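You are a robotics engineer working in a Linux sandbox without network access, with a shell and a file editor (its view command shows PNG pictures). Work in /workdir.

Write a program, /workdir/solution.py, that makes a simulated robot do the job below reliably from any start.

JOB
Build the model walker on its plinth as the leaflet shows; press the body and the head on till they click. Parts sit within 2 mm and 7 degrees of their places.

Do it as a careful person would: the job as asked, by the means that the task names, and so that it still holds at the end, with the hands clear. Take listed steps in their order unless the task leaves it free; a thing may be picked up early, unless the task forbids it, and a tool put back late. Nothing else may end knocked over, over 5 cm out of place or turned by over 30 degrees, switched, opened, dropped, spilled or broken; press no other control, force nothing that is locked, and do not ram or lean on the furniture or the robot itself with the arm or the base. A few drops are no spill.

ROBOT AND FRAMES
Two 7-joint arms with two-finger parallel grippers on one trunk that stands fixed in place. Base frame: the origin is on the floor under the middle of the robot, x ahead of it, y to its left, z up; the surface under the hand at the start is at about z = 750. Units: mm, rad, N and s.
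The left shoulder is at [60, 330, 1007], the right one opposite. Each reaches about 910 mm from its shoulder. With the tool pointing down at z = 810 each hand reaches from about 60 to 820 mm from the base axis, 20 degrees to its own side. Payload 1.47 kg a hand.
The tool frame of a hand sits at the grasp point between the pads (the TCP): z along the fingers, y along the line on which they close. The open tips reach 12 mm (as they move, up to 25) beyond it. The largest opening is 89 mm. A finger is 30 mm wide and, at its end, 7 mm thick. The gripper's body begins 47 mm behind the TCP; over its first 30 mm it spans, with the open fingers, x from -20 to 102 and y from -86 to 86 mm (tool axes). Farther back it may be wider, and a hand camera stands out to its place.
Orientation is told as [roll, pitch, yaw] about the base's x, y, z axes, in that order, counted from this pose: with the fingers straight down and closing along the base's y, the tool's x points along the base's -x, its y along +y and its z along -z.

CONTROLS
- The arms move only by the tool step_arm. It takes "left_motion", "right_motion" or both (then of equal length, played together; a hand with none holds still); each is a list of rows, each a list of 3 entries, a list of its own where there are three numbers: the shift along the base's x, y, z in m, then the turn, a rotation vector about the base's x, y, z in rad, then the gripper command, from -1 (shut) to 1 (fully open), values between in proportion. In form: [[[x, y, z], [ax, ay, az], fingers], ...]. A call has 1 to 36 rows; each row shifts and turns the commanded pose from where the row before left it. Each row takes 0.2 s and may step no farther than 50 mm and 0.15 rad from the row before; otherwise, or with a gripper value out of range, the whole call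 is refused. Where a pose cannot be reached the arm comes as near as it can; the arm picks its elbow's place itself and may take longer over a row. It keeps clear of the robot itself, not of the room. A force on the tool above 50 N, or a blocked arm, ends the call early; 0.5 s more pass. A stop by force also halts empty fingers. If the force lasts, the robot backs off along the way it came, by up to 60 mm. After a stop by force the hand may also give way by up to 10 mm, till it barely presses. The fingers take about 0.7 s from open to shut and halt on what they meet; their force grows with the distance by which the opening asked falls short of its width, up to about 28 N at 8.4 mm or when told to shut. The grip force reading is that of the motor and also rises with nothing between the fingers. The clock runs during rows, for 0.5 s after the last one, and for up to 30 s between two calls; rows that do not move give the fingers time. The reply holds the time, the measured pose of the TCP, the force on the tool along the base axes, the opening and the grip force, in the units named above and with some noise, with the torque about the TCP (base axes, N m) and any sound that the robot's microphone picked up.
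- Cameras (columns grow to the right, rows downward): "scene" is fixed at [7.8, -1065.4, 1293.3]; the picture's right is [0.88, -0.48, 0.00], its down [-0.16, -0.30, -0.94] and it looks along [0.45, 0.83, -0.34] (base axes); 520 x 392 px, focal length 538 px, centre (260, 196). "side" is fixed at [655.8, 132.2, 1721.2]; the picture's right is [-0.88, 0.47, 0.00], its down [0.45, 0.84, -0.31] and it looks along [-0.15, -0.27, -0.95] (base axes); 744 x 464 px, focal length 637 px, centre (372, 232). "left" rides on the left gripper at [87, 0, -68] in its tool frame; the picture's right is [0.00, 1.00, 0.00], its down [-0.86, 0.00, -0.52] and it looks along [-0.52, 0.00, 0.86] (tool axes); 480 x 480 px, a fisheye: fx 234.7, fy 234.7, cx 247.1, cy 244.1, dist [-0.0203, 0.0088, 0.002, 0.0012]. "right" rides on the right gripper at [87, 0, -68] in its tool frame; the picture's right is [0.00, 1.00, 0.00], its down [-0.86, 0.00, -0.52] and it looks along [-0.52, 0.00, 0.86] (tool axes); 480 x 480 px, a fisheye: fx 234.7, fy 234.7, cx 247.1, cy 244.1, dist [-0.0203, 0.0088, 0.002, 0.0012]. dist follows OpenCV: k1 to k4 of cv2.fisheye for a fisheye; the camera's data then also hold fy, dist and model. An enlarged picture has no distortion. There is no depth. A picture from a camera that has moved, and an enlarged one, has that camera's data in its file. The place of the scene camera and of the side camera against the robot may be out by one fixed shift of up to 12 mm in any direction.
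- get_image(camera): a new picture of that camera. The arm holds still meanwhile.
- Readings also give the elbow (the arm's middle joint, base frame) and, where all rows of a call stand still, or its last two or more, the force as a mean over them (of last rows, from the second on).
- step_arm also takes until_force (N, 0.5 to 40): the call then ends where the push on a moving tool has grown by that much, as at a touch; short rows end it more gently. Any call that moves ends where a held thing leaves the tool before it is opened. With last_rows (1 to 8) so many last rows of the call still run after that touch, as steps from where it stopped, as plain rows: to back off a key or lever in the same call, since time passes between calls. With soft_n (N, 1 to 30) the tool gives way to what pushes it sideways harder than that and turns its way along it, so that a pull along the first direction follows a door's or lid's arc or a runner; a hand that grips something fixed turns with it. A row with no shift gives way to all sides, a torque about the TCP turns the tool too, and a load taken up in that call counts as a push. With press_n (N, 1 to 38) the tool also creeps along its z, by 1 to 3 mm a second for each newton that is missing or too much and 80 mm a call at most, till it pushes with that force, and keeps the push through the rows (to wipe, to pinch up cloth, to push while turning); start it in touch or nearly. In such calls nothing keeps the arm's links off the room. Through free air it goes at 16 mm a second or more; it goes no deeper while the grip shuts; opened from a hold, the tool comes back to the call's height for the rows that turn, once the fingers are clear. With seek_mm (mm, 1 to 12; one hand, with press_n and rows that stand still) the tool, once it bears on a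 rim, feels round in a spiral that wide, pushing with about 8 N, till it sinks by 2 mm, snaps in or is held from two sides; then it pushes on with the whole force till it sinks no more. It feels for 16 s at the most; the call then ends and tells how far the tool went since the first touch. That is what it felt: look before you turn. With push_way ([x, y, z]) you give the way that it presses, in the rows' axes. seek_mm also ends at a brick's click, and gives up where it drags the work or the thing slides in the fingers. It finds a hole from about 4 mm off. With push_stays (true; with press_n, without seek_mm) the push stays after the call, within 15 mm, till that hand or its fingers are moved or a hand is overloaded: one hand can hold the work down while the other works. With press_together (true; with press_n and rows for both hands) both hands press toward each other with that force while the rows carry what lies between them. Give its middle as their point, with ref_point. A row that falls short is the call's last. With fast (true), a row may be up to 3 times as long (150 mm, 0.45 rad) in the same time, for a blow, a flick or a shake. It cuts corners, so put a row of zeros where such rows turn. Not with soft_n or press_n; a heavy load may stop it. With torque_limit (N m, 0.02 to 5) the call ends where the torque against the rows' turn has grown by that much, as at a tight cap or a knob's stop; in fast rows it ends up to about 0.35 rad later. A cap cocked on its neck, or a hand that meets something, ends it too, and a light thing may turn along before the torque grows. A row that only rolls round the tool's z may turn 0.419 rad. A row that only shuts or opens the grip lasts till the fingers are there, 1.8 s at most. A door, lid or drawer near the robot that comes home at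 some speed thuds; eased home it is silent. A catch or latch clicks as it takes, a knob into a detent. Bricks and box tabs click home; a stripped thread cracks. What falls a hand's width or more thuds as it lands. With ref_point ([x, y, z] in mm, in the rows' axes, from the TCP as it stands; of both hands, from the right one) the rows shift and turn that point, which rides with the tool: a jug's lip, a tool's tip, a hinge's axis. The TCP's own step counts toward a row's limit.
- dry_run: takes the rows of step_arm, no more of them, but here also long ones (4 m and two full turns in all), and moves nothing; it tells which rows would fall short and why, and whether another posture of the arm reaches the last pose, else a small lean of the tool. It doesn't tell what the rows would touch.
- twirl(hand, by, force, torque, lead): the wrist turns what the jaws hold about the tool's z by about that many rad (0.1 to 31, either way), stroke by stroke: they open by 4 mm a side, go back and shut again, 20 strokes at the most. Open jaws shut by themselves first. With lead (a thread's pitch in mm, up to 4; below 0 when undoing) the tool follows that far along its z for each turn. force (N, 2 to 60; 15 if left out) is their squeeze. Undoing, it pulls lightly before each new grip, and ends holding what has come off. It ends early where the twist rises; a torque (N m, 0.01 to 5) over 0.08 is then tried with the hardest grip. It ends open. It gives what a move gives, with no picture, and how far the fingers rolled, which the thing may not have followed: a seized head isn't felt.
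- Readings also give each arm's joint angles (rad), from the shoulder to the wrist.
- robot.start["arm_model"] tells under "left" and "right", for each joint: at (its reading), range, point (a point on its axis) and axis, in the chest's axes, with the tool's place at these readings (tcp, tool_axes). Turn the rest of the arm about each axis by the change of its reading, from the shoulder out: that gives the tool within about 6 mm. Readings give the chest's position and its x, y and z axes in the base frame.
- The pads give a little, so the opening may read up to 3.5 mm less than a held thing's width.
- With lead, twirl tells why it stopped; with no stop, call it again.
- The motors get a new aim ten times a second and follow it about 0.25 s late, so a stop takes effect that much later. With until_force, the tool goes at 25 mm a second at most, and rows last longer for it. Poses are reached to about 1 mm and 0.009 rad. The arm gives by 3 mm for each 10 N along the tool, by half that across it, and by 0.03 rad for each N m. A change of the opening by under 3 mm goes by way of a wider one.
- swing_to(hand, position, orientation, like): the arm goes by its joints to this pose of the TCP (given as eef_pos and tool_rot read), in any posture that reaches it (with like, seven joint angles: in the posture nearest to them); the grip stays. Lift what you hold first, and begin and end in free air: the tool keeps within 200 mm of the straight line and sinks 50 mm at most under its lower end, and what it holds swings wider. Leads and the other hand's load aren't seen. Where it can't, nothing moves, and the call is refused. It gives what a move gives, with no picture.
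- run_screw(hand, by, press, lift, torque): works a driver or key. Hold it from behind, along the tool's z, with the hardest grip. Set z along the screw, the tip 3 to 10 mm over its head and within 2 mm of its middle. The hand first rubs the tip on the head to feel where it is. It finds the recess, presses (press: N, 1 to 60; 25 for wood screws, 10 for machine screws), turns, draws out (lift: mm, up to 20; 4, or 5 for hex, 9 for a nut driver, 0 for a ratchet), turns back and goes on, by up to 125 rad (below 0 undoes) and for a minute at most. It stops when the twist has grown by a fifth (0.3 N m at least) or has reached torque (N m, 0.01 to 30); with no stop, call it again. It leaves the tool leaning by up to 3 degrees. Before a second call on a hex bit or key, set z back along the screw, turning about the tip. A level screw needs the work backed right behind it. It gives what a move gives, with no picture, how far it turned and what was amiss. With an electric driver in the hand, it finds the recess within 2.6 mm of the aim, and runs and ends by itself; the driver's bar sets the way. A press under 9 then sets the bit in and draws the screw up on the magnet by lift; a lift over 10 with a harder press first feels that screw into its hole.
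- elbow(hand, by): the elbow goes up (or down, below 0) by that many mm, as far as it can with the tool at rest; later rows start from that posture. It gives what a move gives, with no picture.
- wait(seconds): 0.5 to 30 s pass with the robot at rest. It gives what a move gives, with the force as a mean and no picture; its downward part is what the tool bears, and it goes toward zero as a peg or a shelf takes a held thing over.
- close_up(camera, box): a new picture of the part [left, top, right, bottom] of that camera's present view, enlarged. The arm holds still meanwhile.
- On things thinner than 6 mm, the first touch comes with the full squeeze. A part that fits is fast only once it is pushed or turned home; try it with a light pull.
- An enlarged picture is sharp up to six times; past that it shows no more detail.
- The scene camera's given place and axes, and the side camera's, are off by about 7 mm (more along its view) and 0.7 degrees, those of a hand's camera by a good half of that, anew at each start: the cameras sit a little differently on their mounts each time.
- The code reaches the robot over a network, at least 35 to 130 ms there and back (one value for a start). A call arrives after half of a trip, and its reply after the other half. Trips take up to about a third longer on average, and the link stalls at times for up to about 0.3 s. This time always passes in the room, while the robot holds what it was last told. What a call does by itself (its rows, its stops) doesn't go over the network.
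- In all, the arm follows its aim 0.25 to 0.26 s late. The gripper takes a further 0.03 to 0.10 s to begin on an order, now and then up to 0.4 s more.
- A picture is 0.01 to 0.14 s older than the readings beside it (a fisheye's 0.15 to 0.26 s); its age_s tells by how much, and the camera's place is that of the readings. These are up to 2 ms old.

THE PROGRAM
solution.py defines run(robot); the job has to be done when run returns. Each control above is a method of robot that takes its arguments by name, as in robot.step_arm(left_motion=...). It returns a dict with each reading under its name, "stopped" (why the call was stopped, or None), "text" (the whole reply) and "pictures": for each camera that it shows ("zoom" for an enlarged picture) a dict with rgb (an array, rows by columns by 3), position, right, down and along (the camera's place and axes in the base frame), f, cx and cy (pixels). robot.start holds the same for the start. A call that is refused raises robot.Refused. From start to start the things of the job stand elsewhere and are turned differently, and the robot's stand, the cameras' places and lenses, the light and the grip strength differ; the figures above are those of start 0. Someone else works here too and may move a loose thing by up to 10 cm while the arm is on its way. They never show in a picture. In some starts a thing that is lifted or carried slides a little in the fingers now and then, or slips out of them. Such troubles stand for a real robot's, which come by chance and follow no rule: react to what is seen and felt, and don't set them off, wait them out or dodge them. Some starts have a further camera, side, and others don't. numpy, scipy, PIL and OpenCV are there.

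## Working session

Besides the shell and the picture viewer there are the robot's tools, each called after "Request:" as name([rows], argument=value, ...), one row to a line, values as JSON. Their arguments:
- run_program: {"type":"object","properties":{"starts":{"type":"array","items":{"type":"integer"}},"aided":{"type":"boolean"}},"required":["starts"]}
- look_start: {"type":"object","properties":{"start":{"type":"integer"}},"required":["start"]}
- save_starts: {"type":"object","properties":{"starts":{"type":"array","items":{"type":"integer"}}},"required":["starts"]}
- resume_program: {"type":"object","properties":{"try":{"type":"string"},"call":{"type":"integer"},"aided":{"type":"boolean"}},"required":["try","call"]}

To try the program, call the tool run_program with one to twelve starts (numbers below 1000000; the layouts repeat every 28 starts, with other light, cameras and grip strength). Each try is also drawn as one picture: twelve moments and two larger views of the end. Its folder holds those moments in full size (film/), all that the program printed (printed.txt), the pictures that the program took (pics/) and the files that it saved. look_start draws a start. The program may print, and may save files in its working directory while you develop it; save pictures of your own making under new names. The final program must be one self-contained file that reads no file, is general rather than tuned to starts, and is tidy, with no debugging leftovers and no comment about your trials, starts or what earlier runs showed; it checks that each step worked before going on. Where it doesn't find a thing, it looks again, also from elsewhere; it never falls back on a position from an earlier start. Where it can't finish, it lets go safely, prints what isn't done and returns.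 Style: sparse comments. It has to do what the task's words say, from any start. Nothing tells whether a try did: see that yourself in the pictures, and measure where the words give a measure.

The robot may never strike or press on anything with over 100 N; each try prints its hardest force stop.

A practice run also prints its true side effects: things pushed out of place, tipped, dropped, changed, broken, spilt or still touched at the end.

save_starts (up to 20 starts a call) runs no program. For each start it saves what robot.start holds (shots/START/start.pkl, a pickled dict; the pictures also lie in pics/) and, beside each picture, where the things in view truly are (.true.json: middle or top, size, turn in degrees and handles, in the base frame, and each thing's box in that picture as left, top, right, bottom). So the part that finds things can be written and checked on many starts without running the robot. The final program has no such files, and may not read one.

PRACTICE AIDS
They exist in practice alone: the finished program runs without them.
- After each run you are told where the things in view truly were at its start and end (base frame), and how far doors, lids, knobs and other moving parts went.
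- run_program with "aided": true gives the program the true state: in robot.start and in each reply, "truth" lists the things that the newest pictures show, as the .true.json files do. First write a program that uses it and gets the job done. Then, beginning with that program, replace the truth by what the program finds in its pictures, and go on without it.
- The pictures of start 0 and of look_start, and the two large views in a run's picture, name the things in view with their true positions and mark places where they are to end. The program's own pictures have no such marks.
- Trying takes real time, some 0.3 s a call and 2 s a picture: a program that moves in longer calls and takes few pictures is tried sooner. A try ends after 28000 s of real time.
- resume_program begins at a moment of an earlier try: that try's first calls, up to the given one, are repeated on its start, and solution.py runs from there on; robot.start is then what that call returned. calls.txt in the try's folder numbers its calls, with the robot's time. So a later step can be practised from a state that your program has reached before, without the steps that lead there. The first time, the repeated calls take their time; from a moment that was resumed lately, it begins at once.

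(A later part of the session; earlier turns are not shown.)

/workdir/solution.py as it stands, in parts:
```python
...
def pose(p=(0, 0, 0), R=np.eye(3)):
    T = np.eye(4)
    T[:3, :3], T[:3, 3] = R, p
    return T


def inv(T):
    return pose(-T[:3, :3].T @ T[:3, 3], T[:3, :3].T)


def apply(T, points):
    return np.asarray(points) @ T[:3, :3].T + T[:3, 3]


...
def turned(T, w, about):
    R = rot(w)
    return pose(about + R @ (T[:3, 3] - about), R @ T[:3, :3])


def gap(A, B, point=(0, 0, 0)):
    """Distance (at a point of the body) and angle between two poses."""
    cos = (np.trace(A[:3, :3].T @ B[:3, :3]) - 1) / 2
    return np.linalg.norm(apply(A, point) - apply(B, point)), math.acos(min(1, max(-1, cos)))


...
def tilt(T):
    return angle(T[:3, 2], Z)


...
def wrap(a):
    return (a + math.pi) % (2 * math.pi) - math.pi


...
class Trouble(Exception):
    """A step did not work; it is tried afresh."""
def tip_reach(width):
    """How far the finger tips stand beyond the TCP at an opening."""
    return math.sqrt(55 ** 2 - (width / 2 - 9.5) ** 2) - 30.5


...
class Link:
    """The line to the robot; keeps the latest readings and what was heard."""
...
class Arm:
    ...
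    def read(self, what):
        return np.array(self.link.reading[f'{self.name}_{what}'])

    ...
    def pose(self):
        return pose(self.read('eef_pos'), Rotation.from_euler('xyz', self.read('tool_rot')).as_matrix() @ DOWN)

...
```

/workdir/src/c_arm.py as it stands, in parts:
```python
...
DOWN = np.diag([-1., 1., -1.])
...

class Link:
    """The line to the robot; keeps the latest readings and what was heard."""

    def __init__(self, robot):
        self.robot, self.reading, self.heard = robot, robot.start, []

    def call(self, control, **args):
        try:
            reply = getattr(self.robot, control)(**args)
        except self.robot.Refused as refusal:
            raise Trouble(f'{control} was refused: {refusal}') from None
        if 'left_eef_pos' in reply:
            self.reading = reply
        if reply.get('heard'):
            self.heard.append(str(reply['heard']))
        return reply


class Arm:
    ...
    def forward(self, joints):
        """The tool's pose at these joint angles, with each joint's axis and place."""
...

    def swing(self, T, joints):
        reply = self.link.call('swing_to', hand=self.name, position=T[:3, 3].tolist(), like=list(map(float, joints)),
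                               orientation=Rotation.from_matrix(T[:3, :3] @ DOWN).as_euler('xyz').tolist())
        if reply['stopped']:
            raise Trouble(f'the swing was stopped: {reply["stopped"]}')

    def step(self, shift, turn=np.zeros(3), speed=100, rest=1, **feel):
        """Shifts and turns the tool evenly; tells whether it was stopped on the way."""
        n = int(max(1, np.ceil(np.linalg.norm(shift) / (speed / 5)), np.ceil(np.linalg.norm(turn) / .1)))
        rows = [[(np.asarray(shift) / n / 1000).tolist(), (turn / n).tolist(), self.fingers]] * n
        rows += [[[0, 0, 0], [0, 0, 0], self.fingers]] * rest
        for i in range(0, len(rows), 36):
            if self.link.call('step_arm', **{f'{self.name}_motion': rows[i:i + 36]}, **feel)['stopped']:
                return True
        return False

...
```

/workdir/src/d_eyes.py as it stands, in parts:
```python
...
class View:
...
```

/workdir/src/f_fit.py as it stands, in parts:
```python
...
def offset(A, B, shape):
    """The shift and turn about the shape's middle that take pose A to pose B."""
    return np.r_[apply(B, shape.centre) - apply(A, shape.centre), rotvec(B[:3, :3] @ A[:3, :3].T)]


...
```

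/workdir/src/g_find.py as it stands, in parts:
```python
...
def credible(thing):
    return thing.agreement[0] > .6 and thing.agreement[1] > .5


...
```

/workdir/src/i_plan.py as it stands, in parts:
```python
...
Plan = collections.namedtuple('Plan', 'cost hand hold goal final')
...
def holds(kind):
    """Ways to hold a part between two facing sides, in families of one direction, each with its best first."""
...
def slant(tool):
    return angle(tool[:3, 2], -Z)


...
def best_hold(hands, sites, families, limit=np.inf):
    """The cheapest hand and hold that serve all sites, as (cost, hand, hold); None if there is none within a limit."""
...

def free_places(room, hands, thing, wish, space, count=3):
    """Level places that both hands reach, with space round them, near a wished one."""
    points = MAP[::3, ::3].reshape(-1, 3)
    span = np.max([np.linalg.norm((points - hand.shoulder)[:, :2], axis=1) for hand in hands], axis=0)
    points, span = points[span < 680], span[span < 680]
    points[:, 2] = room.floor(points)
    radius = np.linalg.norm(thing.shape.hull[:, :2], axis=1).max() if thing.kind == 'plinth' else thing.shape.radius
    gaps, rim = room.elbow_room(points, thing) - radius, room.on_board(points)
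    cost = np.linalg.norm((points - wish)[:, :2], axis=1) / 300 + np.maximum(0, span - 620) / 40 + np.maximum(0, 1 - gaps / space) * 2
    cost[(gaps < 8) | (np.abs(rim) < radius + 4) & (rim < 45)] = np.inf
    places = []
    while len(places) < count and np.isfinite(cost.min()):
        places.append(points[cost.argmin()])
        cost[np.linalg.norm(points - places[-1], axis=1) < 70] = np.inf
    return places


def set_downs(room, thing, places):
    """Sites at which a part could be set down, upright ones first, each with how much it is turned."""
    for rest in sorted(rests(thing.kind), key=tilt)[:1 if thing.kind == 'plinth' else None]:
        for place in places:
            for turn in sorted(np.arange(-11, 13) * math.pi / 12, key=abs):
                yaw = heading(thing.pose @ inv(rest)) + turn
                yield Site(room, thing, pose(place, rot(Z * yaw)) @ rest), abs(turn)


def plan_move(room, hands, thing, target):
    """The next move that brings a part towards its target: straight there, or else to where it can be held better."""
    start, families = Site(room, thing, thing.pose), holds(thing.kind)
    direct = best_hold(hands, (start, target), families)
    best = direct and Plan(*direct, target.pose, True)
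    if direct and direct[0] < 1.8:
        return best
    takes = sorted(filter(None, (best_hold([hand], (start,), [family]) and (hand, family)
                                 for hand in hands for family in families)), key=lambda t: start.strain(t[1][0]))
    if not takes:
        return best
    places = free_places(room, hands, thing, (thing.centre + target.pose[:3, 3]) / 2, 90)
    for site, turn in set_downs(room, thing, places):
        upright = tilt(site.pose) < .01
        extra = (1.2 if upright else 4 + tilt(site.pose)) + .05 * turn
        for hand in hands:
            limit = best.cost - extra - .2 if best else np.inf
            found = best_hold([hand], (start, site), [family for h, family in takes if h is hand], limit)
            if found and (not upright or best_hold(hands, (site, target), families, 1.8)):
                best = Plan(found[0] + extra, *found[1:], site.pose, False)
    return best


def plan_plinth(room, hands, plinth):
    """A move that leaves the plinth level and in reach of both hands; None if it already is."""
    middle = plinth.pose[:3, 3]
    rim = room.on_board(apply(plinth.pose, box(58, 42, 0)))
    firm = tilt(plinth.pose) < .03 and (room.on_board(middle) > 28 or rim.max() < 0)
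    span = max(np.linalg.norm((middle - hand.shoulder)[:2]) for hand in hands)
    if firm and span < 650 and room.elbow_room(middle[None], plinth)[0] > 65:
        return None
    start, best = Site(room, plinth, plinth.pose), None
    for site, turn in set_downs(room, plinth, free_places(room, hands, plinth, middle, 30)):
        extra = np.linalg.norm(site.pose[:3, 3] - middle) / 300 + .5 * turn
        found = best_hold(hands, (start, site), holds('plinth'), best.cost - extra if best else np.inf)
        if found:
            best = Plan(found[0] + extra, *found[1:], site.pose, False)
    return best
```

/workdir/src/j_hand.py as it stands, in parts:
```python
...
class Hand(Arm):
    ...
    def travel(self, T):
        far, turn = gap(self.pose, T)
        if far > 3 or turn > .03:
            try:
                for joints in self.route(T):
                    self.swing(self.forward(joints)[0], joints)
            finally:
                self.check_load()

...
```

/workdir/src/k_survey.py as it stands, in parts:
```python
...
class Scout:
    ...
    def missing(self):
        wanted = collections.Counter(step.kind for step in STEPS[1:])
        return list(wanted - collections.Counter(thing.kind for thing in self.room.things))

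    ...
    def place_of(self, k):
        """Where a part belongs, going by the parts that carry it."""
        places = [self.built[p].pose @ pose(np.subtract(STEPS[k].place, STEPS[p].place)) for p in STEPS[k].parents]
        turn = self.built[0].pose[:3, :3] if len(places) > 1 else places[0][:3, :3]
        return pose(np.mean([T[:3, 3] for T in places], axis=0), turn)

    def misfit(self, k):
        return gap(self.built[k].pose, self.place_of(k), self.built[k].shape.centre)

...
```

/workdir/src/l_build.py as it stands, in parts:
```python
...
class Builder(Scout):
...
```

```bash
cd /workdir && python - <<'EOF'
s=open('src/i_plan.py').read()
s=s.replace("def free_places(room, hands, thing, wish, space, count=3):","def free_places(room, hands, thing, wish, space, reach=680):")
s=s.replace("    points, span = points[span < 680], span[span < 680]","    points, span = points[span < reach], span[span < reach]")
s=s.replace("while len(places) < count and","while len(places) < 3 and")
s=s.replace("np.maximum(0, span - 620) / 40 +","np.maximum(0, span - 620) / 40 + np.maximum(0, 440 - points[:, 0]) / 150 +")
s=s.replace('''    """Sites at which a part could be set down, upright ones first, each with how much it is turned."""''','''    """Sites at which a part could be set down, upright ones first, each with a small cost."""''')
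s=s.replace("        for place in places:\n","        for rank, place in enumerate(places):\n").replace("@ rest), abs(turn)","@ rest), .1 * abs(turn) + .1 * rank")
s=s.replace("for site, turn in set_downs(room, thing, places):","for site, extra in set_downs(room, thing, places):").replace("        extra = (1.2 if upright else 4 + tilt(site.pose)) + .05 * turn\n","        extra += 1.2 if upright else 4 + tilt(site.pose)\n")
s=s.replace('''    for site, turn in set_downs(room, plinth, free_places(room, hands, plinth, middle, 30)):
        extra = np.linalg.norm(site.pose[:3, 3] - middle) / 300 + .5 * turn
        found = best_hold(hands, (start, site), holds('plinth'), best.cost - extra if best else np.inf)
        if found:
            best = Plan(found[0] + extra, *found[1:], site.pose, False)
''','''    for site, extra in set_downs(room, plinth, free_places(room, hands, plinth, middle, 30, 640)):
        found = best_hold(hands, (start, site), holds('plinth'), best.cost - 4 * extra if best else np.inf)
        if found:
            best = Plan(found[0] + 4 * extra, *found[1:], site.pose, False)
''')
open('src/i_plan.py','w').write(s)
EOF
cat > dev/hook.py <<'EOF'

# ---- development logging (not part of the final program)
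import pickle as _pk, time as _tm, traceback as _tb
_NAME={'display plinth':'plinth','walker leg':'leg','walker hip block':'hip','walker body':'body','engine pack':'engine','claw arm':'claw','drill arm':'drill','walker head':'head'}
_G=dict(B=None,views=[],fits=[],depth=0,log=None,ncall=0,truth={})
def _log(*a):
    B=_G['B']; print('%5.0f c%-3d'%(B.link.reading['t'] if B else 0,_G['ncall']),'  '*_G['depth'],*a,file=_G['log'],flush=True)
def _f(v,n=1): return '['+' '.join('%.*f'%(n,x) for x in v)+']'
_vi=View.__init__
def _vinit(s,eye,picture,tool,opening):
    _vi(s,eye,picture,tool,opening); s.n=len(_G['views']); s.truth=_G.get('last',[])
    _G['views'].append(dict(hand=eye.arm.name,tool=tool,opening=opening,truth=s.truth,call=_G['ncall']))
View.__init__=_vinit
_lc=Link.call
def _call(s,c,**k):
    _G['ncall']+=1
    try: r=_lc(s,c,**k)
    except Trouble as e: _log('REFUSED',str(e)[:200]); raise
    t=r.get('truth'); 
    if t is not None:
        _G['last']=t if isinstance(t,list) else t['things']
    if c=='step_arm' and ('until_force' in k or r['stopped'] or r.get('heard')):
        h='left' if 'left_motion' in k else 'right'
        _log('step',_f(np.sum([x[0] for x in k[h+'_motion']],0)*1000),'uf',k.get('until_force'),'->',_f(r[h+'_eef_pos']),'F',_f(r[h+'_wrist_force']),'op',r[h+'_opening'],(r['stopped'] or '')[:60],r.get('heard') or '')
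    elif r.get('stopped') or r.get('heard'): _log(c,'STOPPED/HEARD',r.get('stopped'),r.get('heard'))
    return r
Link.call=_call
def _err(t):
    c=[x for x in t.views[0].truth if _NAME.get(x['name'])==t.kind]
    if not c: return ''
    x=min(c,key=lambda x:np.linalg.norm(t.centre-x['centre']))
    return 'err %s yaw %.1f tilt %.1f/%d'%(_f(t.centre-x['centre']),np.degrees(wrap(math.atan2(t.pose[1,0],t.pose[0,0])-np.radians(x['yaw']))),np.degrees(tilt(t.pose)),x['tilt'])
def _wrapfit(name):
    f=globals()[name]
    def g(*a,**k):
        t0=_tm.process_time(); T0=a[0].pose if name=='track' else None; t=f(*a,**k); views,others=(a[1],a[2]) if name=='track' else (a[2],a[3])
        _G['fits'].append(dict(name=name,arg=a[0].kind if name=='track' else list(a[0]),T0=T0 if name=='track' else a[1],kind=t and t.kind,T=t and t.pose,views=[v.n for v in views],others=[(o.kind,o.pose) for o in others],slack=a[3] if name=='track' and len(a)>3 else None,
            eyes={v.eye.arm.name:(v.eye.error,v.eye.zoom,v.eye.doubt,v.eye.balance) for v in views}))
        _log('#%d %s'%(len(_G['fits'])-1,name[:5]),*((t.kind,_f(t.centre,0),'ag %d/%d'%(t.agreement[0]*100,t.agreement[1]*100),'' if credible(t) else 'DOUBT',('moved %.1f/%.1f'%(gap(T0,t.pose,t.shape.centre)[0],np.degrees(gap(T0,t.pose)[1]))) if T0 is not None else 'riv %s'%([int(t.merit-r.merit) for r in t.rivals[:1]]),_err(t)) if t else ('none',)),'v',[v.n for v in views],'%.1fs'%(_tm.process_time()-t0))
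        return t
    globals()[name]=g
for _n in ('track','recognise'): _wrapfit(_n)
def _wrap(cls,name,before=None,after=None):
    f=getattr(cls,name)
    def g(s,*a,**k):
        _log(name,before(s,*a) if before else ''); _G['depth']+=1
        try:
            r=f(s,*a,**k)
            if after: _log('=>',after(s,r,*a))
            return r
        finally: _G['depth']-=1
    setattr(cls,name,g)
_wrap(Builder,'learn_cameras',None,lambda s,r:[(_f(h.eye.error[:3,3]),round(float(h.eye.zoom),4),round(float(h.eye.doubt),2)) for h in s.hands])
_wrap(Builder,'survey',None,lambda s,r:'missing %s built %s'%(s.missing(),sorted(s.built)))
_wrap(Builder,'grasp',lambda s,h,t,hold:'%s %s w%.1f slant %d tip %s flaw %.2f'%(h.name,t.kind,hold.width,np.degrees(slant(t.pose@hold.tool)),_f(apply(hold.tool,(0,0,tip_reach(hold.width))),0),hold.flaw),lambda s,r,h,*a:'%s op %.1f'%(r,h.opening))
_wrap(Builder,'set_down',lambda s,h,g:'%s tilt %d slant %d'%(_f(g[:3,3],0),np.degrees(tilt(g)),np.degrees(slant(g@h.hold.tool))))
_wrap(Builder,'put_away')
_wrap(Builder,'attach',lambda s,k:'%d %s'%(k,STEPS[k].kind))
def _mis(s,k): return _f(s.built[0].pose[:3,:3].T@offset(s.place_of(k),s.built[k].pose,s.built[k].shape)[:3])+' %.1f deg'%np.degrees(s.misfit(k)[1])
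_wrap(Builder,'check_seat',None,lambda s,r,h,k:_mis(s,k))
_wrap(Builder,'push_home',lambda s,h,k:_f(s.built[0].pose[:3,:3].T@(h.pose@inv(h.hold.tool)-s.place_of(k))[:3,3]),lambda s,r,h,k:'%s %s'%(r,_f(s.built[0].pose[:3,:3].T@(h.pose@inv(h.hold.tool)-s.place_of(k))[:3,3])))
_wrap(Builder,'review',None,lambda s,r,v:'%s '%r+' '.join('%d:%s'%(k,_mis(s,k)) for k in sorted(s.built) if k and all(p in s.built for p in STEPS[k].parents)))
_ti=Trouble.__init__
def _tinit(s,*a): _ti(s,*a); _G['log'] and _log('TROUBLE',*a)
Trouble.__init__=_tinit
_bi=Builder.__init__
def _binit(s,robot): _bi(s,robot); _G['B']=s
Builder.__init__=_binit
_run=run
def run(robot):
    _G['log']=open('log.txt','w'); t0=_tm.process_time()
    try: _run(robot)
    except Exception: _log(_tb.format_exc()); print(_tb.format_exc()[-600:])
    finally:
        _log('end cpu %.0f'%(_tm.process_time()-t0)); _pk.dump(dict(views=_G['views'],fits=_G['fits']),open('dev.pkl','wb'))
EOF
cat > dev/mk.sh <<'EOF'
#!/bin/bash
cd /workdir; cat src/*.py > solution.py; [ "$1" = final ] || cat dev/hook.py >> solution.py; python -c "import ast;ast.parse(open('/workdir/solution.py').read())" && wc -l solution.py
EOF
chmod +x dev/mk.sh; dev/mk.sh
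```

```text
1836 solution.py
```

Request:
run_program(starts=[34,35], aided=true)

```text
start 34: the program ran to its end; ended at 18 s after 12 calls; force stops 0; side effects: none; picture: runs/017_start34/film.png
truly, at the start (base frame, mm): display plinth middle [501.0, -91.0, 775.0], turned -92.0 degrees; walker leg middle [595.0, 56.0, 792.0], turned 6.0 degrees; walker leg middle [420.0, -328.0, 783.0], turned 52.0 degrees; walker hip block middle [672.0, -158.0, 774.0], turned 120.0 degrees; engine pack middle [630.0, 4.0, 782.0], turned -1.0 degrees; claw arm middle [690.0, 65.0, 784.0], turned -46.0 degrees; drill arm middle [580.0, -259.0, 784.0], turned -119.0 degrees; walker body middle [673.0, -84.0, 785.0], turned 106.0 degrees; walker head middle [582.0, -354.0, 769.0], turned -90.0 degrees; cream project board middle [588.0, -119.0, 754.0], turned -92.0 degrees
truly, at the end (base frame, mm): display plinth middle [501.0, -91.0, 775.0], turned -92.0 degrees; walker leg middle [595.0, 56.0, 792.0], turned 6.0 degrees; walker leg middle [420.0, -328.0, 783.0], turned 52.0 degrees; walker hip block middle [672.0, -158.0, 774.0], turned 120.0 degrees; engine pack middle [630.0, 4.0, 782.0], turned -1.0 degrees; claw arm middle [690.0, 65.0, 784.0], turned -46.0 degrees; drill arm middle [580.0, -259.0, 784.0], turned -119.0 degrees; walker body middle [673.0, -84.0, 785.0], turned 106.0 degrees; walker head middle [582.0, -354.0, 769.0], turned -90.0 degrees; cream project board middle [588.0, -119.0, 754.0], turned -92.0 degrees
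oints)[0], joints)
    ~~~~~~~~~~^^^^^^^^^^^^^^^^^^^^^^^^^^^^^^^^^
  File "solution.py", line 387, in swing
    reply = self.link.call('swing_to', hand=self.name, position=T[:3, 3].tolist(), like=list(map(float, joints)),
                           orientation=Rotation.from_matrix(T[:3, :3] @ DOWN).as_euler('xyz').tolist())
  File "solution.py", line 1778, in _call
    try: r=_lc(s,c,**k)
           ~~~^^^^^^^^^
  File "solution.py", line 316, in call
    raise Trouble(f'{control} was refused: {refusal}') from None
<run_path>.Trouble: swing_to was refused: it found no way there; nothing moved

start 35: the program ran to its end; ended at 55 s after 30 calls; force stops 0; side effects: none; picture: runs/017_start35/film.png
truly, at the start (base frame, mm): display plinth middle [663.0, -45.0, 775.0], turned 154.0 degrees; walker leg middle [667.0, 80.0, 792.0], turned -90.0 degrees; walker leg middle [549.0, -300.0, 792.0], turned 89.0 degrees; walker hip block middle [650.0, -366.0, 774.0], turned 90.0 degrees; engine pack middle [701.0, -204.0, 782.0], turned -15.0 degrees; claw arm middle [511.0, -29.0, 784.0], turned 44.0 degrees; drill arm middle [430.0, -390.0, 775.0], turned 57.0 degrees; walker body middle [499.0, -203.0, 785.0], turned -7.0 degrees; walker head middle [645.0, -244.0, 769.0], turned -4.0 degrees; cream project board middle [620.0, -151.0, 754.0], turned -92.0 degrees
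truly, at the end (base frame, mm): display plinth middle [663.0, -45.0, 775.0], turned 154.0 degrees; walker leg middle [667.0, 80.0, 792.0], turned -90.0 degrees; walker leg middle [549.0, -300.0, 792.0], turned 89.0 degrees; walker hip block middle [650.0, -366.0, 774.0], turned 90.0 degrees; engine pack middle [701.0, -204.0, 782.0], turned -15.0 degrees; claw arm middle [511.0, -29.0, 784.0], turned 44.0 degrees; drill arm middle [430.0, -390.0, 775.0], turned 57.0 degrees; walker body middle [499.0, -203.0, 785.0], turned -7.0 degrees; walker head middle [645.0, -244.0, 769.0], turned -4.0 degrees; cream project board middle [620.0, -151.0, 754.0], turned -92.0 degrees
m.besides(thing)) if views and carried else None
           ~~~~~^^^^^^^^^^^^^^^^^^^^^^^^^^^^^^^^^^^^^^^^
  File "solution.py", line 1797, in g
    t0=_tm.process_time(); T0=a[0].pose if name=='track' else None; t=f(*a,**k); views,others=(a[1],a[2]) if name=='track' else (a[2],a[3])
                                                                      ~^^^^^^^^
  File "solution.py", line 909, in track
    starts = [thing.pose] + [T] * (gap(T, thing.pose)[0] > 2.5)
                            ~~~~^~~~~~~~~~~~~~~~~~~~~~~~~~~~~~~
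TypeError: can't multiply sequence by non-int of type 'numpy.bool'
```

```bash
cd /workdir && wc -l src/*.py | tail -14; cut -c1-220 runs/017_start34/log.txt | head -12; cut -c1-260 runs/017_start34/calls.txt; cut -c1-200 runs/017_start35/log.txt | head -8; cut -c1-150 runs/017_start35/calls.txt | head -30
```

```text
  182 src/a_geom.py
   80 src/b_parts.py
  146 src/c_arm.py
   97 src/d_eyes.py
  100 src/e_colour.py
  159 src/f_fit.py
  147 src/g_find.py
  144 src/h_room.py
  180 src/i_plan.py
  101 src/j_hand.py
  194 src/k_survey.py
  231 src/l_build.py
 1761 total
    0 c0    learn_cameras 
    8 c6      #0 recog plinth [506 -90 770] ag 86/94  riv [2651] err [5.3 0.6 -4.6] yaw 0.0 tilt 0.3/0 v [3] 0.6s
   17 c12     TROUBLE swing_to was refused: it found no way there; nothing moved
   17 c12     REFUSED swing_to was refused: it found no way there; nothing moved
   17 c12   Traceback (most recent call last):
  File "solution.py", line 1833, in run
    try: _run(robot)
         ~~~~^^^^^^^
  File "solution.py", line 1761, in run
    Builder(robot).work()
    ~~~~~~~~~~~~~~~~~~~^^
  File "solution.py", line 1737, in work
1 5.3 s swing_to
2 7.5 s swing_to
3 7.6 s get_image
4 7.6 s get_image
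5 8.8 s close_up
6 8.8 s close_up
7 11.3 s swing_to
8 14.7 s swing_to
9 14.8 s close_up
10 17.3 s swing_to
11 17.3 s close_up
    0 c0    learn_cameras 
    8 c6      #0 recog plinth [667 -42 771] ag 83/83  riv [] err [4.5 3.1 -4.5] yaw -0.1 tilt 0.2/0 v [3] 0.8s
   46 c24     => [('[-0.7 0.5 1.7]', 1.0, 0.54), ('[1.4 -2.0 -2.1]', 0.9959, 0.58)]
   46 c24   survey 
   53 c30     #1 recog plinth [663 -44 774] ag 81/85  riv [] err [0.5 0.6 -0.9] yaw 0.1 tilt 0.2/0 v [15, 14] 1.5s
   53 c30     review 
   53 c30   Traceback (most recent call last):
  File "solution.py", line 1833, in run
1 5.3 s swing_to
2 7.8 s swing_to
3 7.9 s get_image
4 8.0 s get_image
5 9.2 s close_up
6 9.3 s close_up
7 12.0 s swing_to
8 15.2 s swing_to
9 15.3 s close_up
10 18.0 s swing_to
11 18.1 s close_up
12 22.8 s swing_to
13 22.9 s close_up
14 25.8 s swing_to
15 25.9 s close_up
16 29.2 s swing_to
17 32.2 s swing_to
18 32.3 s close_up
19 36.4 s swing_to
20 36.5 s close_up
21 42.6 s swing_to
22 42.7 s close_up
23 45.6 s swing_to
24 45.8 s close_up
25 51.8 s swing_to
26 53.2 s swing_to
27 53.2 s get_image
28 53.4 s get_image
29 54.6 s close_up
30 54.7 s close_up
```

```bash
cd /workdir && python - <<'EOF'
s=open('src/g_find.py').read()
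s=s.replace("starts = [thing.pose] + [T] * (gap(T, thing.pose)[0] > 2.5)","starts = [thing.pose, T] if gap(T, thing.pose)[0] > 2.5 else [thing.pose]")
open('src/g_find.py','w').write(s)
s=open('src/c_arm.py').read()
s=s.replace('''class Link:''','''class Refusal(Trouble):
    """The robot would not carry out a call."""


class Link:''')
s=s.replace("raise Trouble(f'{control} was refused","raise Refusal(f'{control} was refused")
i=s.index("    def swing("); j=s.index("    def step(")
s=s[:i]+'''    def swing(self, joints, splits=2):
        """Goes to these joint angles; in halves, if the robot finds no way at once."""
        T = self.forward(joints)[0]
        try:
            reply = self.link.call('swing_to', hand=self.name, position=T[:3, 3].tolist(), like=joints.tolist(),
                                   orientation=Rotation.from_matrix(T[:3, :3] @ DOWN).as_euler('xyz').tolist())
        except Refusal:
            if not splits:
                raise
            self.swing((self.read('joint angles') + joints) / 2, splits - 1)
            self.swing(joints, splits - 1)
        else:
            if reply['stopped']:
                raise Trouble(f'the swing was stopped: {reply["stopped"]}')

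'''+s[j:]
open('src/c_arm.py','w').write(s)
s=open('src/j_hand.py').read()
s=s.replace("self.swing(self.forward(joints)[0], joints)","self.swing(joints)")
open('src/j_hand.py','w').write(s)
s=open('dev/hook.py').read()
s=s.replace("""    except Trouble as e: _log('REFUSED',str(e)[:200]); raise""","""    except Trouble as e:
        if c=='swing_to': _log('REFUSED',k['hand'],'from',_f(s.reading[k['hand']+'_eef_pos'],0),_f(s.reading[k['hand']+'_joint angles'],2),'to',_f(k['position'],0),_f(k['like'],2))
        raise
    if c=='swing_to':
        d=np.array(r[k['hand']+'_joint angles'])-k['like']
        if np.abs(d).max()>.3: _log('POSTURE',k['hand'],_f(k['like'],2),_f(d,2))""")
open('dev/hook.py','w').write(s)
EOF
dev/mk.sh
```

```text
1854 solution.py
```

Request:
run_program(starts=[34,35], aided=true)

```text
start 34: the program ran to its end; ended at 24 s after 16 calls; force stops 0; side effects: none; picture: runs/018_start34/film.png
truly, at the start (base frame, mm): display plinth middle [501.0, -91.0, 775.0], turned -92.0 degrees; walker leg middle [595.0, 56.0, 792.0], turned 6.0 degrees; walker leg middle [420.0, -328.0, 783.0], turned 52.0 degrees; walker hip block middle [672.0, -158.0, 774.0], turned 120.0 degrees; engine pack middle [630.0, 4.0, 782.0], turned -1.0 degrees; claw arm middle [690.0, 65.0, 784.0], turned -46.0 degrees; drill arm middle [580.0, -259.0, 784.0], turned -119.0 degrees; walker body middle [673.0, -84.0, 785.0], turned 106.0 degrees; walker head middle [582.0, -354.0, 769.0], turned -90.0 degrees; cream project board middle [588.0, -119.0, 754.0], turned -92.0 degrees
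truly, at the end (base frame, mm): display plinth middle [501.0, -91.0, 775.0], turned -92.0 degrees; walker leg middle [595.0, 56.0, 792.0], turned 6.0 degrees; walker leg middle [420.0, -328.0, 783.0], turned 52.0 degrees; walker hip block middle [672.0, -158.0, 774.0], turned 120.0 degrees; engine pack middle [630.0, 4.0, 782.0], turned -1.0 degrees; claw arm middle [690.0, 65.0, 784.0], turned -46.0 degrees; drill arm middle [580.0, -259.0, 784.0], turned -119.0 degrees; walker body middle [673.0, -84.0, 785.0], turned 106.0 degrees; walker head middle [582.0, -354.0, 769.0], turned -90.0 degrees; cream project board middle [588.0, -119.0, 754.0], turned -92.0 degrees
swing
    self.swing(joints, splits - 1)
    ~~~~~~~~~~^^^^^^^^^^^^^^^^^^^^
  File "solution.py", line 394, in swing
    reply = self.link.call('swing_to', hand=self.name, position=T[:3, 3].tolist(), like=joints.tolist(),
                           orientation=Rotation.from_matrix(T[:3, :3] @ DOWN).as_euler('xyz').tolist())
  File "solution.py", line 1791, in _call
    try: r=_lc(s,c,**k)
           ~~~^^^^^^^^^
  File "solution.py", line 320, in call
    raise Refusal(f'{control} was refused: {refusal}') from None
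<run_path>.Refusal: swing_to was refused: it found no way there; nothing moved

start 35: the program ran to its end; ended at 499 s after 308 calls; force stops 0; side effects: walker leg0 is still touched; picture: runs/018_start35/film.png
truly, at the start (base frame, mm): display plinth middle [663.0, -45.0, 775.0], turned 154.0 degrees; walker leg middle [667.0, 80.0, 792.0], turned -90.0 degrees; walker leg middle [549.0, -300.0, 792.0], turned 89.0 degrees; walker hip block middle [650.0, -366.0, 774.0], turned 90.0 degrees; engine pack middle [701.0, -204.0, 782.0], turned -15.0 degrees; claw arm middle [511.0, -29.0, 784.0], turned 44.0 degrees; drill arm middle [430.0, -390.0, 775.0], turned 57.0 degrees; walker body middle [499.0, -203.0, 785.0], turned -7.0 degrees; walker head middle [645.0, -244.0, 769.0], turned -4.0 degrees; cream project board middle [620.0, -151.0, 754.0], turned -92.0 degrees
truly, at the end (base frame, mm): display plinth middle [416.0, -101.0, 766.0], turned 154.0 degrees; walker leg middle [405.0, -89.0, 820.0], turned 154.0 degrees; walker leg middle [432.0, -103.0, 801.0], turned 154.0 degrees; walker hip block middle [650.0, -366.0, 774.0], turned 90.0 degrees; engine pack middle [701.0, -204.0, 782.0], turned -15.0 degrees; claw arm middle [511.0, -29.0, 784.0], turned 44.0 degrees; drill arm middle [430.0, -390.0, 775.0], turned 57.0 degrees; walker body middle [499.0, -203.0, 785.0], turned -7.0 degrees; walker head middle [645.0, -244.0, 769.0], turned -4.0 degrees; cream project board middle [620.0, -151.0, 754.0], turned -92.0 degrees
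Trying again: the leg has left the fingers.
Trying again: the leg has left the fingers.
Trying again: the leg is not seen in the fingers.
Trying again: the leg is not seen in the fingers.
Trying again: there is no clear way.
Trying again: there is no clear way.
Trying again: there is no clear way.
Trying again: there is no clear way.
Trying again: there is no clear way.
Trying again: there is no clear way.
Trying again: there is no clear way.
Trying again: there is no clear way.
lution.py", line 1851, in run
    try: _run(robot)
         ~~~~^^^^^^^
  File "solution.py", line 1774, in run
    Builder(robot).work()
    ~~~~~~~~~~~~~~~~~~~^^
  File "solution.py", line 1770, in work
    self.use(None)
    ~~~~~~~~^^^^^^
  File "solution.py", line 1378, in use
    other.travel(other.station(*PARKED))
    ~~~~~~~~~~~~^^^^^^^^^^^^^^^^^^^^^^^^
  File "solution.py", line 1322, in travel
    for joints in self.route(T):
                  ~~~~~~~~~~^^^
  File "solution.py", line 1316, in route
    raise Trouble('there is no clear way')
<run_path>.Trouble: there is no clear way
```

```bash
cd /workdir && grep REFUSED runs/018_start34/log.txt | cut -c1-200; cut -c1-170 runs/018_start35/log.txt | head -150
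```

```text
   18 c12     REFUSED left from [347 -47 919] [0.85 -0.16 0.03 2.59 -0.62 0.18 -1.52] to [281 -123 901] [1.52 0.43 0.00 1.92 -1.02 1.41 2.41]
   22 c14     REFUSED left from [316 -81 872] [1.14 0.13 0.07 2.25 -0.82 0.80 0.44] to [281 -123 901] [1.52 0.43 0.00 1.92 -1.02 1.41 2.41]
   24 c16     REFUSED left from [303 -99 877] [1.30 0.28 0.07 2.08 -0.93 1.12 1.43] to [281 -123 901] [1.52 0.43 0.00 1.92 -1.02 1.41 2.41]
    0 c0    learn_cameras 
    8 c6      #0 recog plinth [667 -42 771] ag 84/83  riv [] err [4.2 2.7 -4.1] yaw -0.1 tilt 0.3/0 v [3] 0.7s
   48 c24     => [('[-1.0 0.9 2.4]', 0.9977, 0.55), ('[1.5 -1.4 -3.5]', 0.9971, 0.6)]
   48 c24   survey 
   56 c30     #1 recog plinth [663 -44 775] ag 81/85  riv [] err [0.4 0.5 0.1] yaw 0.0 tilt 0.2/0 v [15, 14] 1.5s
   56 c30     review 
   56 c30       #2 track plinth [663 -44 775] ag 81/85  moved 0.0/0.0 err [0.4 0.5 0.1] yaw 0.0 tilt 0.2/0 v [15, 14] 0.2s
   56 c30       => True 
   56 c32     #3 recog leg [668 80 792] ag 86/66  riv [] err [1.0 0.2 0.1] yaw 0.4 tilt 0.0/0 v [16, 17] 3.8s
   56 c34     #4 recog engine [701 -204 783] ag 78/86  riv [] err [0.3 -0.2 0.6] yaw 0.4 tilt 0.1/0 v [19, 18] 2.8s
   56 c36     #5 recog body [498 -204 785] ag 80/73  riv [] err [-0.8 -0.7 -0.3] yaw -0.1 tilt 0.2/0 v [21, 20] 3.0s
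   56 c38     #6 recog claw [511 -29 785] ag 82/72  riv [] err [-0.1 -0.3 0.9] yaw -0.7 tilt 0.2/0 v [23, 22] 2.7s
   56 c40     #7 recog leg [549 -300 793] ag 82/75  riv [] err [-0.4 -0.2 0.9] yaw -0.3 tilt 0.2/0 v [25, 24] 2.7s
   56 c42     #8 recog hip [650 -366 775] ag 79/80  riv [] err [-0.0 -0.2 0.8] yaw -0.1 tilt 0.4/0 v [27, 26] 2.2s
   56 c44     #9 recog head [646 -245 769] ag 76/79  riv [] err [0.5 -1.2 0.4] yaw -0.2 tilt 0.8/0 v [29, 28] 4.0s
   56 c46     #10 recog drill [430 -391 776] ag 81/70  riv [] err [-0.2 -1.1 0.8] yaw -0.4 tilt 0.3/0 v [31, 30] 3.2s
   56 c46     => missing [] built [0]
   56 c46   grasp right plinth w16.0 slant 0 tip [0 -0 20] flaw 0.82
   93 c50     #11 track plinth [662 -43 775] ag 83/91  moved 1.6/0.2 err [-0.5 1.8 -0.1] yaw 0.0 tilt 0.1/0 v [32] 0.1s
   97 c52     step [-0.5 -0.3 -36.1] uf 5 -> [661.4 -43.4 803.7] F [0.8 -0.4 0.0] op 27.4  
   98 c53     => True op 16.2
  100 c54   set_down [416 -100 750] tilt 0 slant 0
  103 c57     #12 track plinth [418 -101 817] ag 76/88  moved 1.6/0.6 err [0.0 0.3 0.5] yaw -0.1 tilt 0.6/0 v [33] 0.1s
  111 c62     step [0.0 0.0 -18.0] uf 3.5 -> [414.3 -99.7 794.5] F [-0.3 -0.5 -3.1] op 16.2 stopped in row 8 (right hand): the force on the tool changed 
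  114 c64     step [-0.0 -0.2 36.0] uf 5 -> [414.0 -99.4 831.8] F [-0.4 -0.5 0.6] op 25.6  
  115 c66     #13 track plinth [416 -101 767] ag 83/93  moved 0.6/0.2 err [0.1 0.3 0.8] yaw -0.1 tilt 0.1/0 v [34] 0.1s
  115 c66   attach 1 leg
  115 c66     grasp left leg w16.2 slant 0 tip [-0 -0 38] flaw 0.62
  124 c70       #14 track leg [668 80 793] ag 87/77  moved 0.6/0.1 err [0.9 0.2 0.7] yaw 0.3 tilt 0.1/0 v [35] 0.1s
  128 c72       step [0.3 0.6 -35.5] uf 5 -> [673.2 79.9 822.3] F [0.3 0.1 1.2] op 28.6  
  129 c73       => True op 16.2
  135 c76     swing_to STOPPED/HEARD stopped (left hand): the held thing left the tool; the commanded pose is now the measured one thud
  135 c76     TROUBLE the swing was stopped: stopped (left hand): the held thing left the tool; the commanded pose is now the measured one
  135 c76     TROUBLE the leg has left the fingers
  135 c76   survey 
  139 c82     review 
  139 c82       #15 track plinth [416 -100 768] ag 86/90  moved 1.0/0.0 err [-0.1 0.8 1.7] yaw -0.1 tilt 0.1/0 v [39, 38] 0.2s
  139 c82       => True 
  139 c84     #16 recog engine [701 -204 783] ag 79/87  riv [] err [-0.1 -0.0 0.8] yaw 0.4 tilt 0.0/0 v [41, 40] 2.0s
  139 c85     #17 recog leg [538 -40 753] ag 81/29 DOUBT riv [] err [-0.9 14.7 -17.0] yaw -46.6 tilt 110.5/93 v [42] 1.4s
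  139 c86     #18 recog body [497 -202 784] ag 72/70  riv [] err [-1.7 0.9 -1.1] yaw -0.1 tilt 0.1/0 v [43] 1.2s
  139 c87     #19 recog head [640 -255 790] ag 59/59 DOUBT riv [10] err [-5.1 -10.8 20.7] yaw 177.6 tilt 80.3/0 v [44] 1.4s
  139 c88     #20 recog leg [548 -299 791] ag 77/73  riv [] err [-1.0 0.8 -0.8] yaw -0.5 tilt 0.2/0 v [45] 0.8s
  139 c89     #21 recog body [497 -202 784] ag 71/70  riv [] err [-1.7 0.9 -1.2] yaw -0.1 tilt 0.1/0 v [46] 1.1s
  139 c90     #22 recog body [497 -202 784] ag 71/71  riv [] err [-1.7 1.0 -1.2] yaw -0.1 tilt 0.1/0 v [47] 1.6s
  139 c92     #23 recog hip [817 44 763] ag 52/7 DOUBT riv [73] err [166.7 409.8 -11.0] yaw 88.7 tilt 167.0/0 v [48, 49] 2.7s
  139 c92     #24 recog leg [538 -51 766] ag 87/78  riv [] err [-1.1 3.9 -3.7] yaw 7.8 tilt 92.9/93 v [42] 0.7s
  165 c95     #25 recog leg [539 -54 769] ag 89/63  riv [] err [-0.2 0.9 -1.5] yaw 7.1 tilt 92.7/93 v [50, 42] 1.4s
  165 c95     #26 recog leg [548 -299 791] ag 77/73  riv [] err [-1.0 0.8 -0.8] yaw -0.5 tilt 0.2/0 v [45] 0.7s
  174 c97     #27 recog leg [550 -300 792] ag 78/39 DOUBT riv [] err [0.7 0.5 -0.0] yaw -0.2 tilt 0.1/0 v [51, 45] 1.5s
  178 c99     #28 recog leg [549 -300 792] ag 83/54  riv [] err [0.3 0.5 0.1] yaw -0.1 tilt 0.1/0 v [52, 51, 45] 1.9s
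  178 c99     #29 recog body [497 -202 784] ag 72/70  riv [] err [-1.7 0.9 -1.1] yaw -0.1 tilt 0.1/0 v [43] 0.6s
  183 c101    #30 recog body [498 -203 784] ag 78/77  riv [] err [-1.2 -0.4 -0.8] yaw -0.1 tilt 0.2/0 v [53, 43] 1.5s
  183 c101    #31 recog head [640 -255 790] ag 59/59 DOUBT riv [27] err [-5.1 -10.8 20.7] yaw 177.6 tilt 80.3/0 v [44] 0.6s
  189 c103    #32 recog head [646 -244 767] ag 79/83  riv [] err [0.5 -0.1 -1.7] yaw -0.2 tilt 0.2/0 v [54, 44] 1.4s
  189 c103    => missing [] built [0]
  189 c103  attach 1 leg
  189 c103    grasp right leg w16.2 slant 0 tip [-0 -0 38] flaw 0.62
  200 c107      #33 track leg [549 -298 792] ag 86/74  moved 1.3/0.3 err [-0.4 1.5 -0.0] yaw -0.3 tilt 0.0/0 v [55] 0.1s
  204 c109      step [0.1 -0.3 -36.0] uf 5 -> [545.2 -298.2 821.7] F [-0.2 -0.8 0.7] op 28.3  
  205 c110      => True op 15.9
  211 c115    #34 track leg [433 -103 837] ag 87/79  moved 1.1/0.9 err [-0.1 0.0 0.4] yaw 0.0 tilt 0.5/0 v [56] 0.1s
  211 c116    #35 track plinth [416 -101 767] ag 78/95  moved 0.8/0.1 err [0.4 0.3 1.4] yaw -0.1 tilt 0.1/0 v [57] 0.1s
  216 c121    #36 track leg [433 -103 820] ag 88/80  moved 0.4/0.4 err [-0.1 -0.1 0.2] yaw 0.3 tilt 0.5/0 v [58] 0.1s
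  216 c122    #37 track plinth [416 -101 767] ag 72/95  moved 0.4/0.1 err [0.4 0.3 1.0] yaw -0.1 tilt 0.0/0 v [59] 0.1s
  218 c123    push_home [-0.0 0.3 13.9]
  221 c124      step [0.0 0.0 -15.9] uf 5 -> [428.1 -106.8 830.6] F [-0.8 0.2 2.3] op 15.9  
  222 c125      => True [0.7 0.2 -1.0]
  225 c127    step [-0.0 -0.2 36.0] uf 5 -> [427.9 -106.9 867.3] F [0.6 0.2 0.0] op 25.6  
  226 c128    check_seat 
  226 c129      #38 track plinth [416 -101 767] ag 79/93  moved 0.3/0.2 err [0.2 0.1 1.1] yaw -0.1 tilt 0.1/0 v [60] 0.1s
  226 c130      #39 track leg [431 -103 801] ag 83/75  moved 0.7/0.3 err [-1.0 0.2 0.0] yaw -0.4 tilt 0.1/0 v [61, 60] 0.1s
  226 c130      => [0.8 0.2 -1.7] 0.4 deg
  226 c130  attach 2 leg
  226 c130    grasp left leg w42.2 slant 12 tip [2 -5 2] flaw 0.85
  235 c134      #40 track leg [539 -55 769] ag 91/71  moved 1.5/0.5 err [-0.4 -0.4 -0.7] yaw -2.1 tilt 92.5/93 v [62] 0.1s
  239 c136      step [-4.2 -7.5 -35.7] uf 5 -> [561.9 -25.7 790.0] F [-0.6 -0.2 0.1] op 54.3  
  240 c137      => True op 41.9
  242 c138    set_down [455 132 762] tilt 92 slant 12
  246 c142      #41 track leg [429 107 812] ag 89/76  moved 2.9/1.6 err [-0.3 0.4 -0.1] yaw 0.7 tilt 91.6/92 v [63] 0.1s
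  254 c147      step [0.0 0.0 -18.0] uf 3.5 -> [453.9 139.0 781.0] F [-0.2 -0.1 0.5] op 41.9 stopped in row 7 (left hand): the force on the tool changed  
  257 c149      step [4.4 5.6 35.3] uf 5 -> [458.5 144.1 815.6] F [-0.1 0.1 0.5] op 51.9  
  258 c151      #42 track leg [430 108 760] ag 92/72  moved 0.8/0.4 err [-0.1 -0.6 -1.1] yaw 5.3 tilt 92.5/93 v [64] 0.1s
  258 c151    grasp left leg w19.7 slant 62 tip [-8 -1 20] flaw 0.83
  265 c156      #43 track leg [431 110 758] ag 90/76  moved 2.4/0.3 err [0.9 0.8 -2.7] yaw 12.7 tilt 92.5/93 v [65] 0.1s
  270 c158      step [19.6 25.5 -16.6] uf 5 -> [429.6 99.7 778.3] F [0.5 0.3 -0.6] op 32.2  
  271 c159      => True op 19.0
  272 c160    set_down [440 116 750] tilt 0 slant 29
  277 c163      #44 track leg [435 118 833] ag 80/79  moved 2.1/1.5 err [-0.3 -0.1 0.1] yaw -0.1 tilt 1.3/3 v [66] 0.1s
  284 c168      step [0.0 0.0 -18.0] uf 3.5 -> [452.5 134.9 792.1] F [-0.3 -0.3 0.9] op 18.6 stopped in row 8 (left hand): the force on the tool changed  
  288 c170      step [10.3 13.7 31.6] uf 5 -> [463.5 148.6 824.3] F [0.0 -0.3 -0.5] op 28.9  
  289 c172      #45 track leg [436 120 784] ag 89/78  moved 0.6/0.5 err [0.6 -0.3 0.6] yaw -0.1 tilt 0.1/0 v [67] 0.1s
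  289 c172    grasp left leg w16.2 slant 0 tip [4 -0 38] flaw 0.72
  292 c175      #46 track leg [436 120 783] ag 88/77  moved 1.1/0.2 err [0.6 -0.4 -0.5] yaw -0.2 tilt 0.1/0 v [68] 0.1s
  296 c177      step [-0.1 1.2 -35.6] uf 5 -> [437.2 114.7 812.3] F [1.3 1.2 -0.5] op 28.9  
  297 c178      => True op 15.8
  301 c180    swing_to STOPPED/HEARD stopped (left hand): the held thing left the tool; the commanded pose is now the measured one None
  301 c180    TROUBLE the swing was stopped: stopped (left hand): the held thing left the tool; the commanded pose is now the measured one
  301 c180    TROUBLE the leg has left the fingers
  301 c180  survey 
  306 c186    review 
  306 c186      #47 track plinth [416 -100 767] ag 79/89  moved 1.1/0.2 err [0.3 1.1 1.4] yaw -0.1 tilt 0.1/0 v [72, 71] 0.2s
  306 c186      #48 track leg [431 -102 802] ag 85/75  moved 1.1/0.3 err [-0.5 0.6 0.9] yaw -0.2 tilt 0.2/0 v [72, 71] 0.1s
  306 c186      => True 1:[0.4 0.5 -1.1] 0.2 deg
  306 c188    #49 recog engine [701 -204 783] ag 78/87  riv [] err [0.3 -0.1 0.6] yaw 0.4 tilt 0.0/0 v [74, 73] 2.0s
  306 c190    #50 recog leg [401 -11 761] ag 88/66  riv [] err [-0.6 0.9 -0.4] yaw 3.4 tilt 92.7/93 v [75, 76] 2.6s
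  306 c191    #51 recog body [498 -202 784] ag 72/69  riv [] err [-0.9 0.7 -0.9] yaw -0.1 tilt 0.1/0 v [77] 1.5s
  306 c192    #52 recog head [645 -244 772] ag 72/31 DOUBT riv [13] err [-0.0 0.2 3.1] yaw -85.5 tilt 90.5/0 v [78] 2.2s
  306 c193    #53 recog hip [650 -366 773] ag 81/79  riv [] err [0.3 0.3 -0.8] yaw -0.2 tilt 0.2/0 v [79] 0.9s
  306 c194    #54 recog body [498 -202 784] ag 72/70  riv [] err [-0.9 0.7 -0.9] yaw -0.1 tilt 0.1/0 v [80] 1.1s
  306 c196    #55 recog none v [82, 81] 1.5s
  306 c198    #56 recog hip [821 46 766] ag 51/5 DOUBT riv [133] err [171.0 412.3 -8.1] yaw 88.8 tilt 166.6/0 v [83, 84] 1.9s
  306 c199    #57 recog hip [632 529 766] ag 42/15 DOUBT riv [49] err [-17.7 894.6 -8.0] yaw 90.1 tilt 83.2/0 v [85] 0.9s
  306 c200    #58 recog hip [576 532 762] ag 44/15 DOUBT riv [129] err [-74.5 898.0 -11.9] yaw -86.9 tilt 133.1/0 v [86] 1.0s
  306 c200    #59 recog hip [650 -366 773] ag 80/79  riv [] err [0.3 0.3 -0.8] yaw -0.2 tilt 0.2/0 v [79] 0.5s
  333 c203    #60 recog hip [650 -366 774] ag 85/76  riv [801] err [-0.3 -0.0 0.3] yaw -0.2 tilt 0.1/0 v [87, 79] 1.9s
  333 c203    #61 recog body [498 -202 784] ag 72/70  riv [] err [-0.9 0.7 -0.9] yaw -0.1 tilt 0.1/0 v [80] 0.9s
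  338 c205    #62 recog body [498 -203 785] ag 81/77  riv [] err [-0.6 0.1 -0.3] yaw 0.1 tilt 0.2/0 v [88, 80] 2.0s
  338 c205    #63 recog head [646 -245 771] ag 67/50  riv [65] err [1.1 -0.6 1.6] yaw 175.8 tilt 153.2/0 v [78] 0.8s
  344 c207    #64 recog head [646 -246 769] ag 77/66  riv [386] err [0.6 -1.6 -0.4] yaw -0.1 tilt 0.2/0 v [89, 78] 1.5s
  344 c207    => missing [] built [0, 1]
  344 c207  attach 2 leg
  344 c207    grasp left leg w19.7 slant 62 tip [-11 -1 17] flaw 0.95
  358 c212      #65 track leg [402 -11 759] ag 91/77  moved 2.0/0.3 err [0.1 0.8 -2.2] yaw 9.5 tilt 92.7/93 v [90] 0.1s
  362 c214      step [26.1 16.3 -16.7] uf 5 -> [397.8 -18.7 781.2] F [-0.2 -0.4 -0.1] op 32.0  
  362 c215      => True op 19.2
  364 c216    set_down [440 116 750] tilt 0 slant 29
  370 c220      #66 track leg [438 122 832] ag 80/78  moved 1.8/1.1 err [-0.7 0.6 0.4] yaw -0.4 tilt 0.9/0 v [91] 0.1s
  376 c225      step [0.0 0.0 -18.0] uf 3.5 -> [458.5 127.7 800.2] F [0.2 0.2 0.8] op 18.8 stopped in row 2 (left hand): the force on the tool changed  
  379 c227      step [15.7 9.9 30.9] uf 5 -> [473.1 137.3 832.3] F [-0.3 -0.4 0.0] op 28.6  
  381 c229      #67 track leg [437 120 784] ag 88/81  moved 11.2/0.4 err [-0.8 0.1 0.6] yaw -0.5 tilt 0.3/0 v [92] 0.1s
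  381 c229    grasp left leg w16.2 slant 0 tip [4 -0 38] flaw 0.72
  384 c232      #68 track leg [437 119 783] ag 86/77  moved 1.1/0.5 err [-0.7 -0.7 -0.0] yaw -0.6 tilt 0.3/0 v [93] 0.1s
  388 c234      step [-1.2 -1.8 -36.0] uf 5 -> [436.5 112.0 813.0] F [0.2 0.5 1.1] op 28.6  
  389 c235      => True op 16.2
  393 c239    #69 track leg [404 -88 889] ag 87/80  moved 1.4/0.9 err [-0.7 1.5 -0.8] yaw -0.6 tilt 0.4/0 v [94] 0.1s
  393 c240    #70 track plinth [416 -100 766] ag 79/92  moved 1.5/0.2 err [0.4 1.3 -0.0] yaw -0.0 tilt 0.3/0 v [95] 0.1s
  400 c245    #71 track leg [403 -87 818] ag 58/64 DOUBT moved 0.3/0.3 err [-0.6 0.9 -0.2] yaw 0.1 tilt 0.3/0 v [96] 0.0s
  400 c245    #72 recog leg [403 -87 818] ag 58/64 DOUBT riv [] err [-0.6 0.9 -0.2] yaw 0.1 tilt 0.4/0 v [96] 0.3s
  400 c245    TROUBLE the leg is not seen in the fingers
  400 c245  put_away 
  400 c246    #73 track leg [403 -87 818] ag 58/65 DOUBT moved 0.2/0.3 err [-0.6 0.9 -0.3] yaw 0.1 tilt 0.3/0 v [97] 0.0s
  400 c246    #74 recog leg [403 -87 818] ag 58/64 DOUBT riv [] err [-0.6 0.9 -0.3] yaw 0.1 tilt 0.4/0 v [97] 0.4s
  400 c246    TROUBLE the leg is not seen in the fingers
  408 c250    step [0.0 0.0 -84.2] uf 3.5 -> [436.1 93.5 813.0] F [-0.3 -0.7 0.3] op 16.2 stopped in row 15 (left hand): the force on the tool changed 
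  411 c252    step [-0.3 0.1 36.0] uf 5 -> [434.9 93.9 848.6] F [0.0 -0.5 0.4] op 25.6  
  412 c253  survey 
  416 c258    review 
  416 c258      #75 track plinth [416 -101 767] ag 82/91  moved 1.5/0.2 err [-0.2 0.4 1.0] yaw -0.1 tilt 0.1/0 v [100] 0.1s
  416 c258      #76 track leg [431 -101 801] ag 87/76  moved 2.0/0.2 err [-1.3 1.9 -0.5] yaw -0.4 tilt 0.1/0 v [100] 0.0s
```

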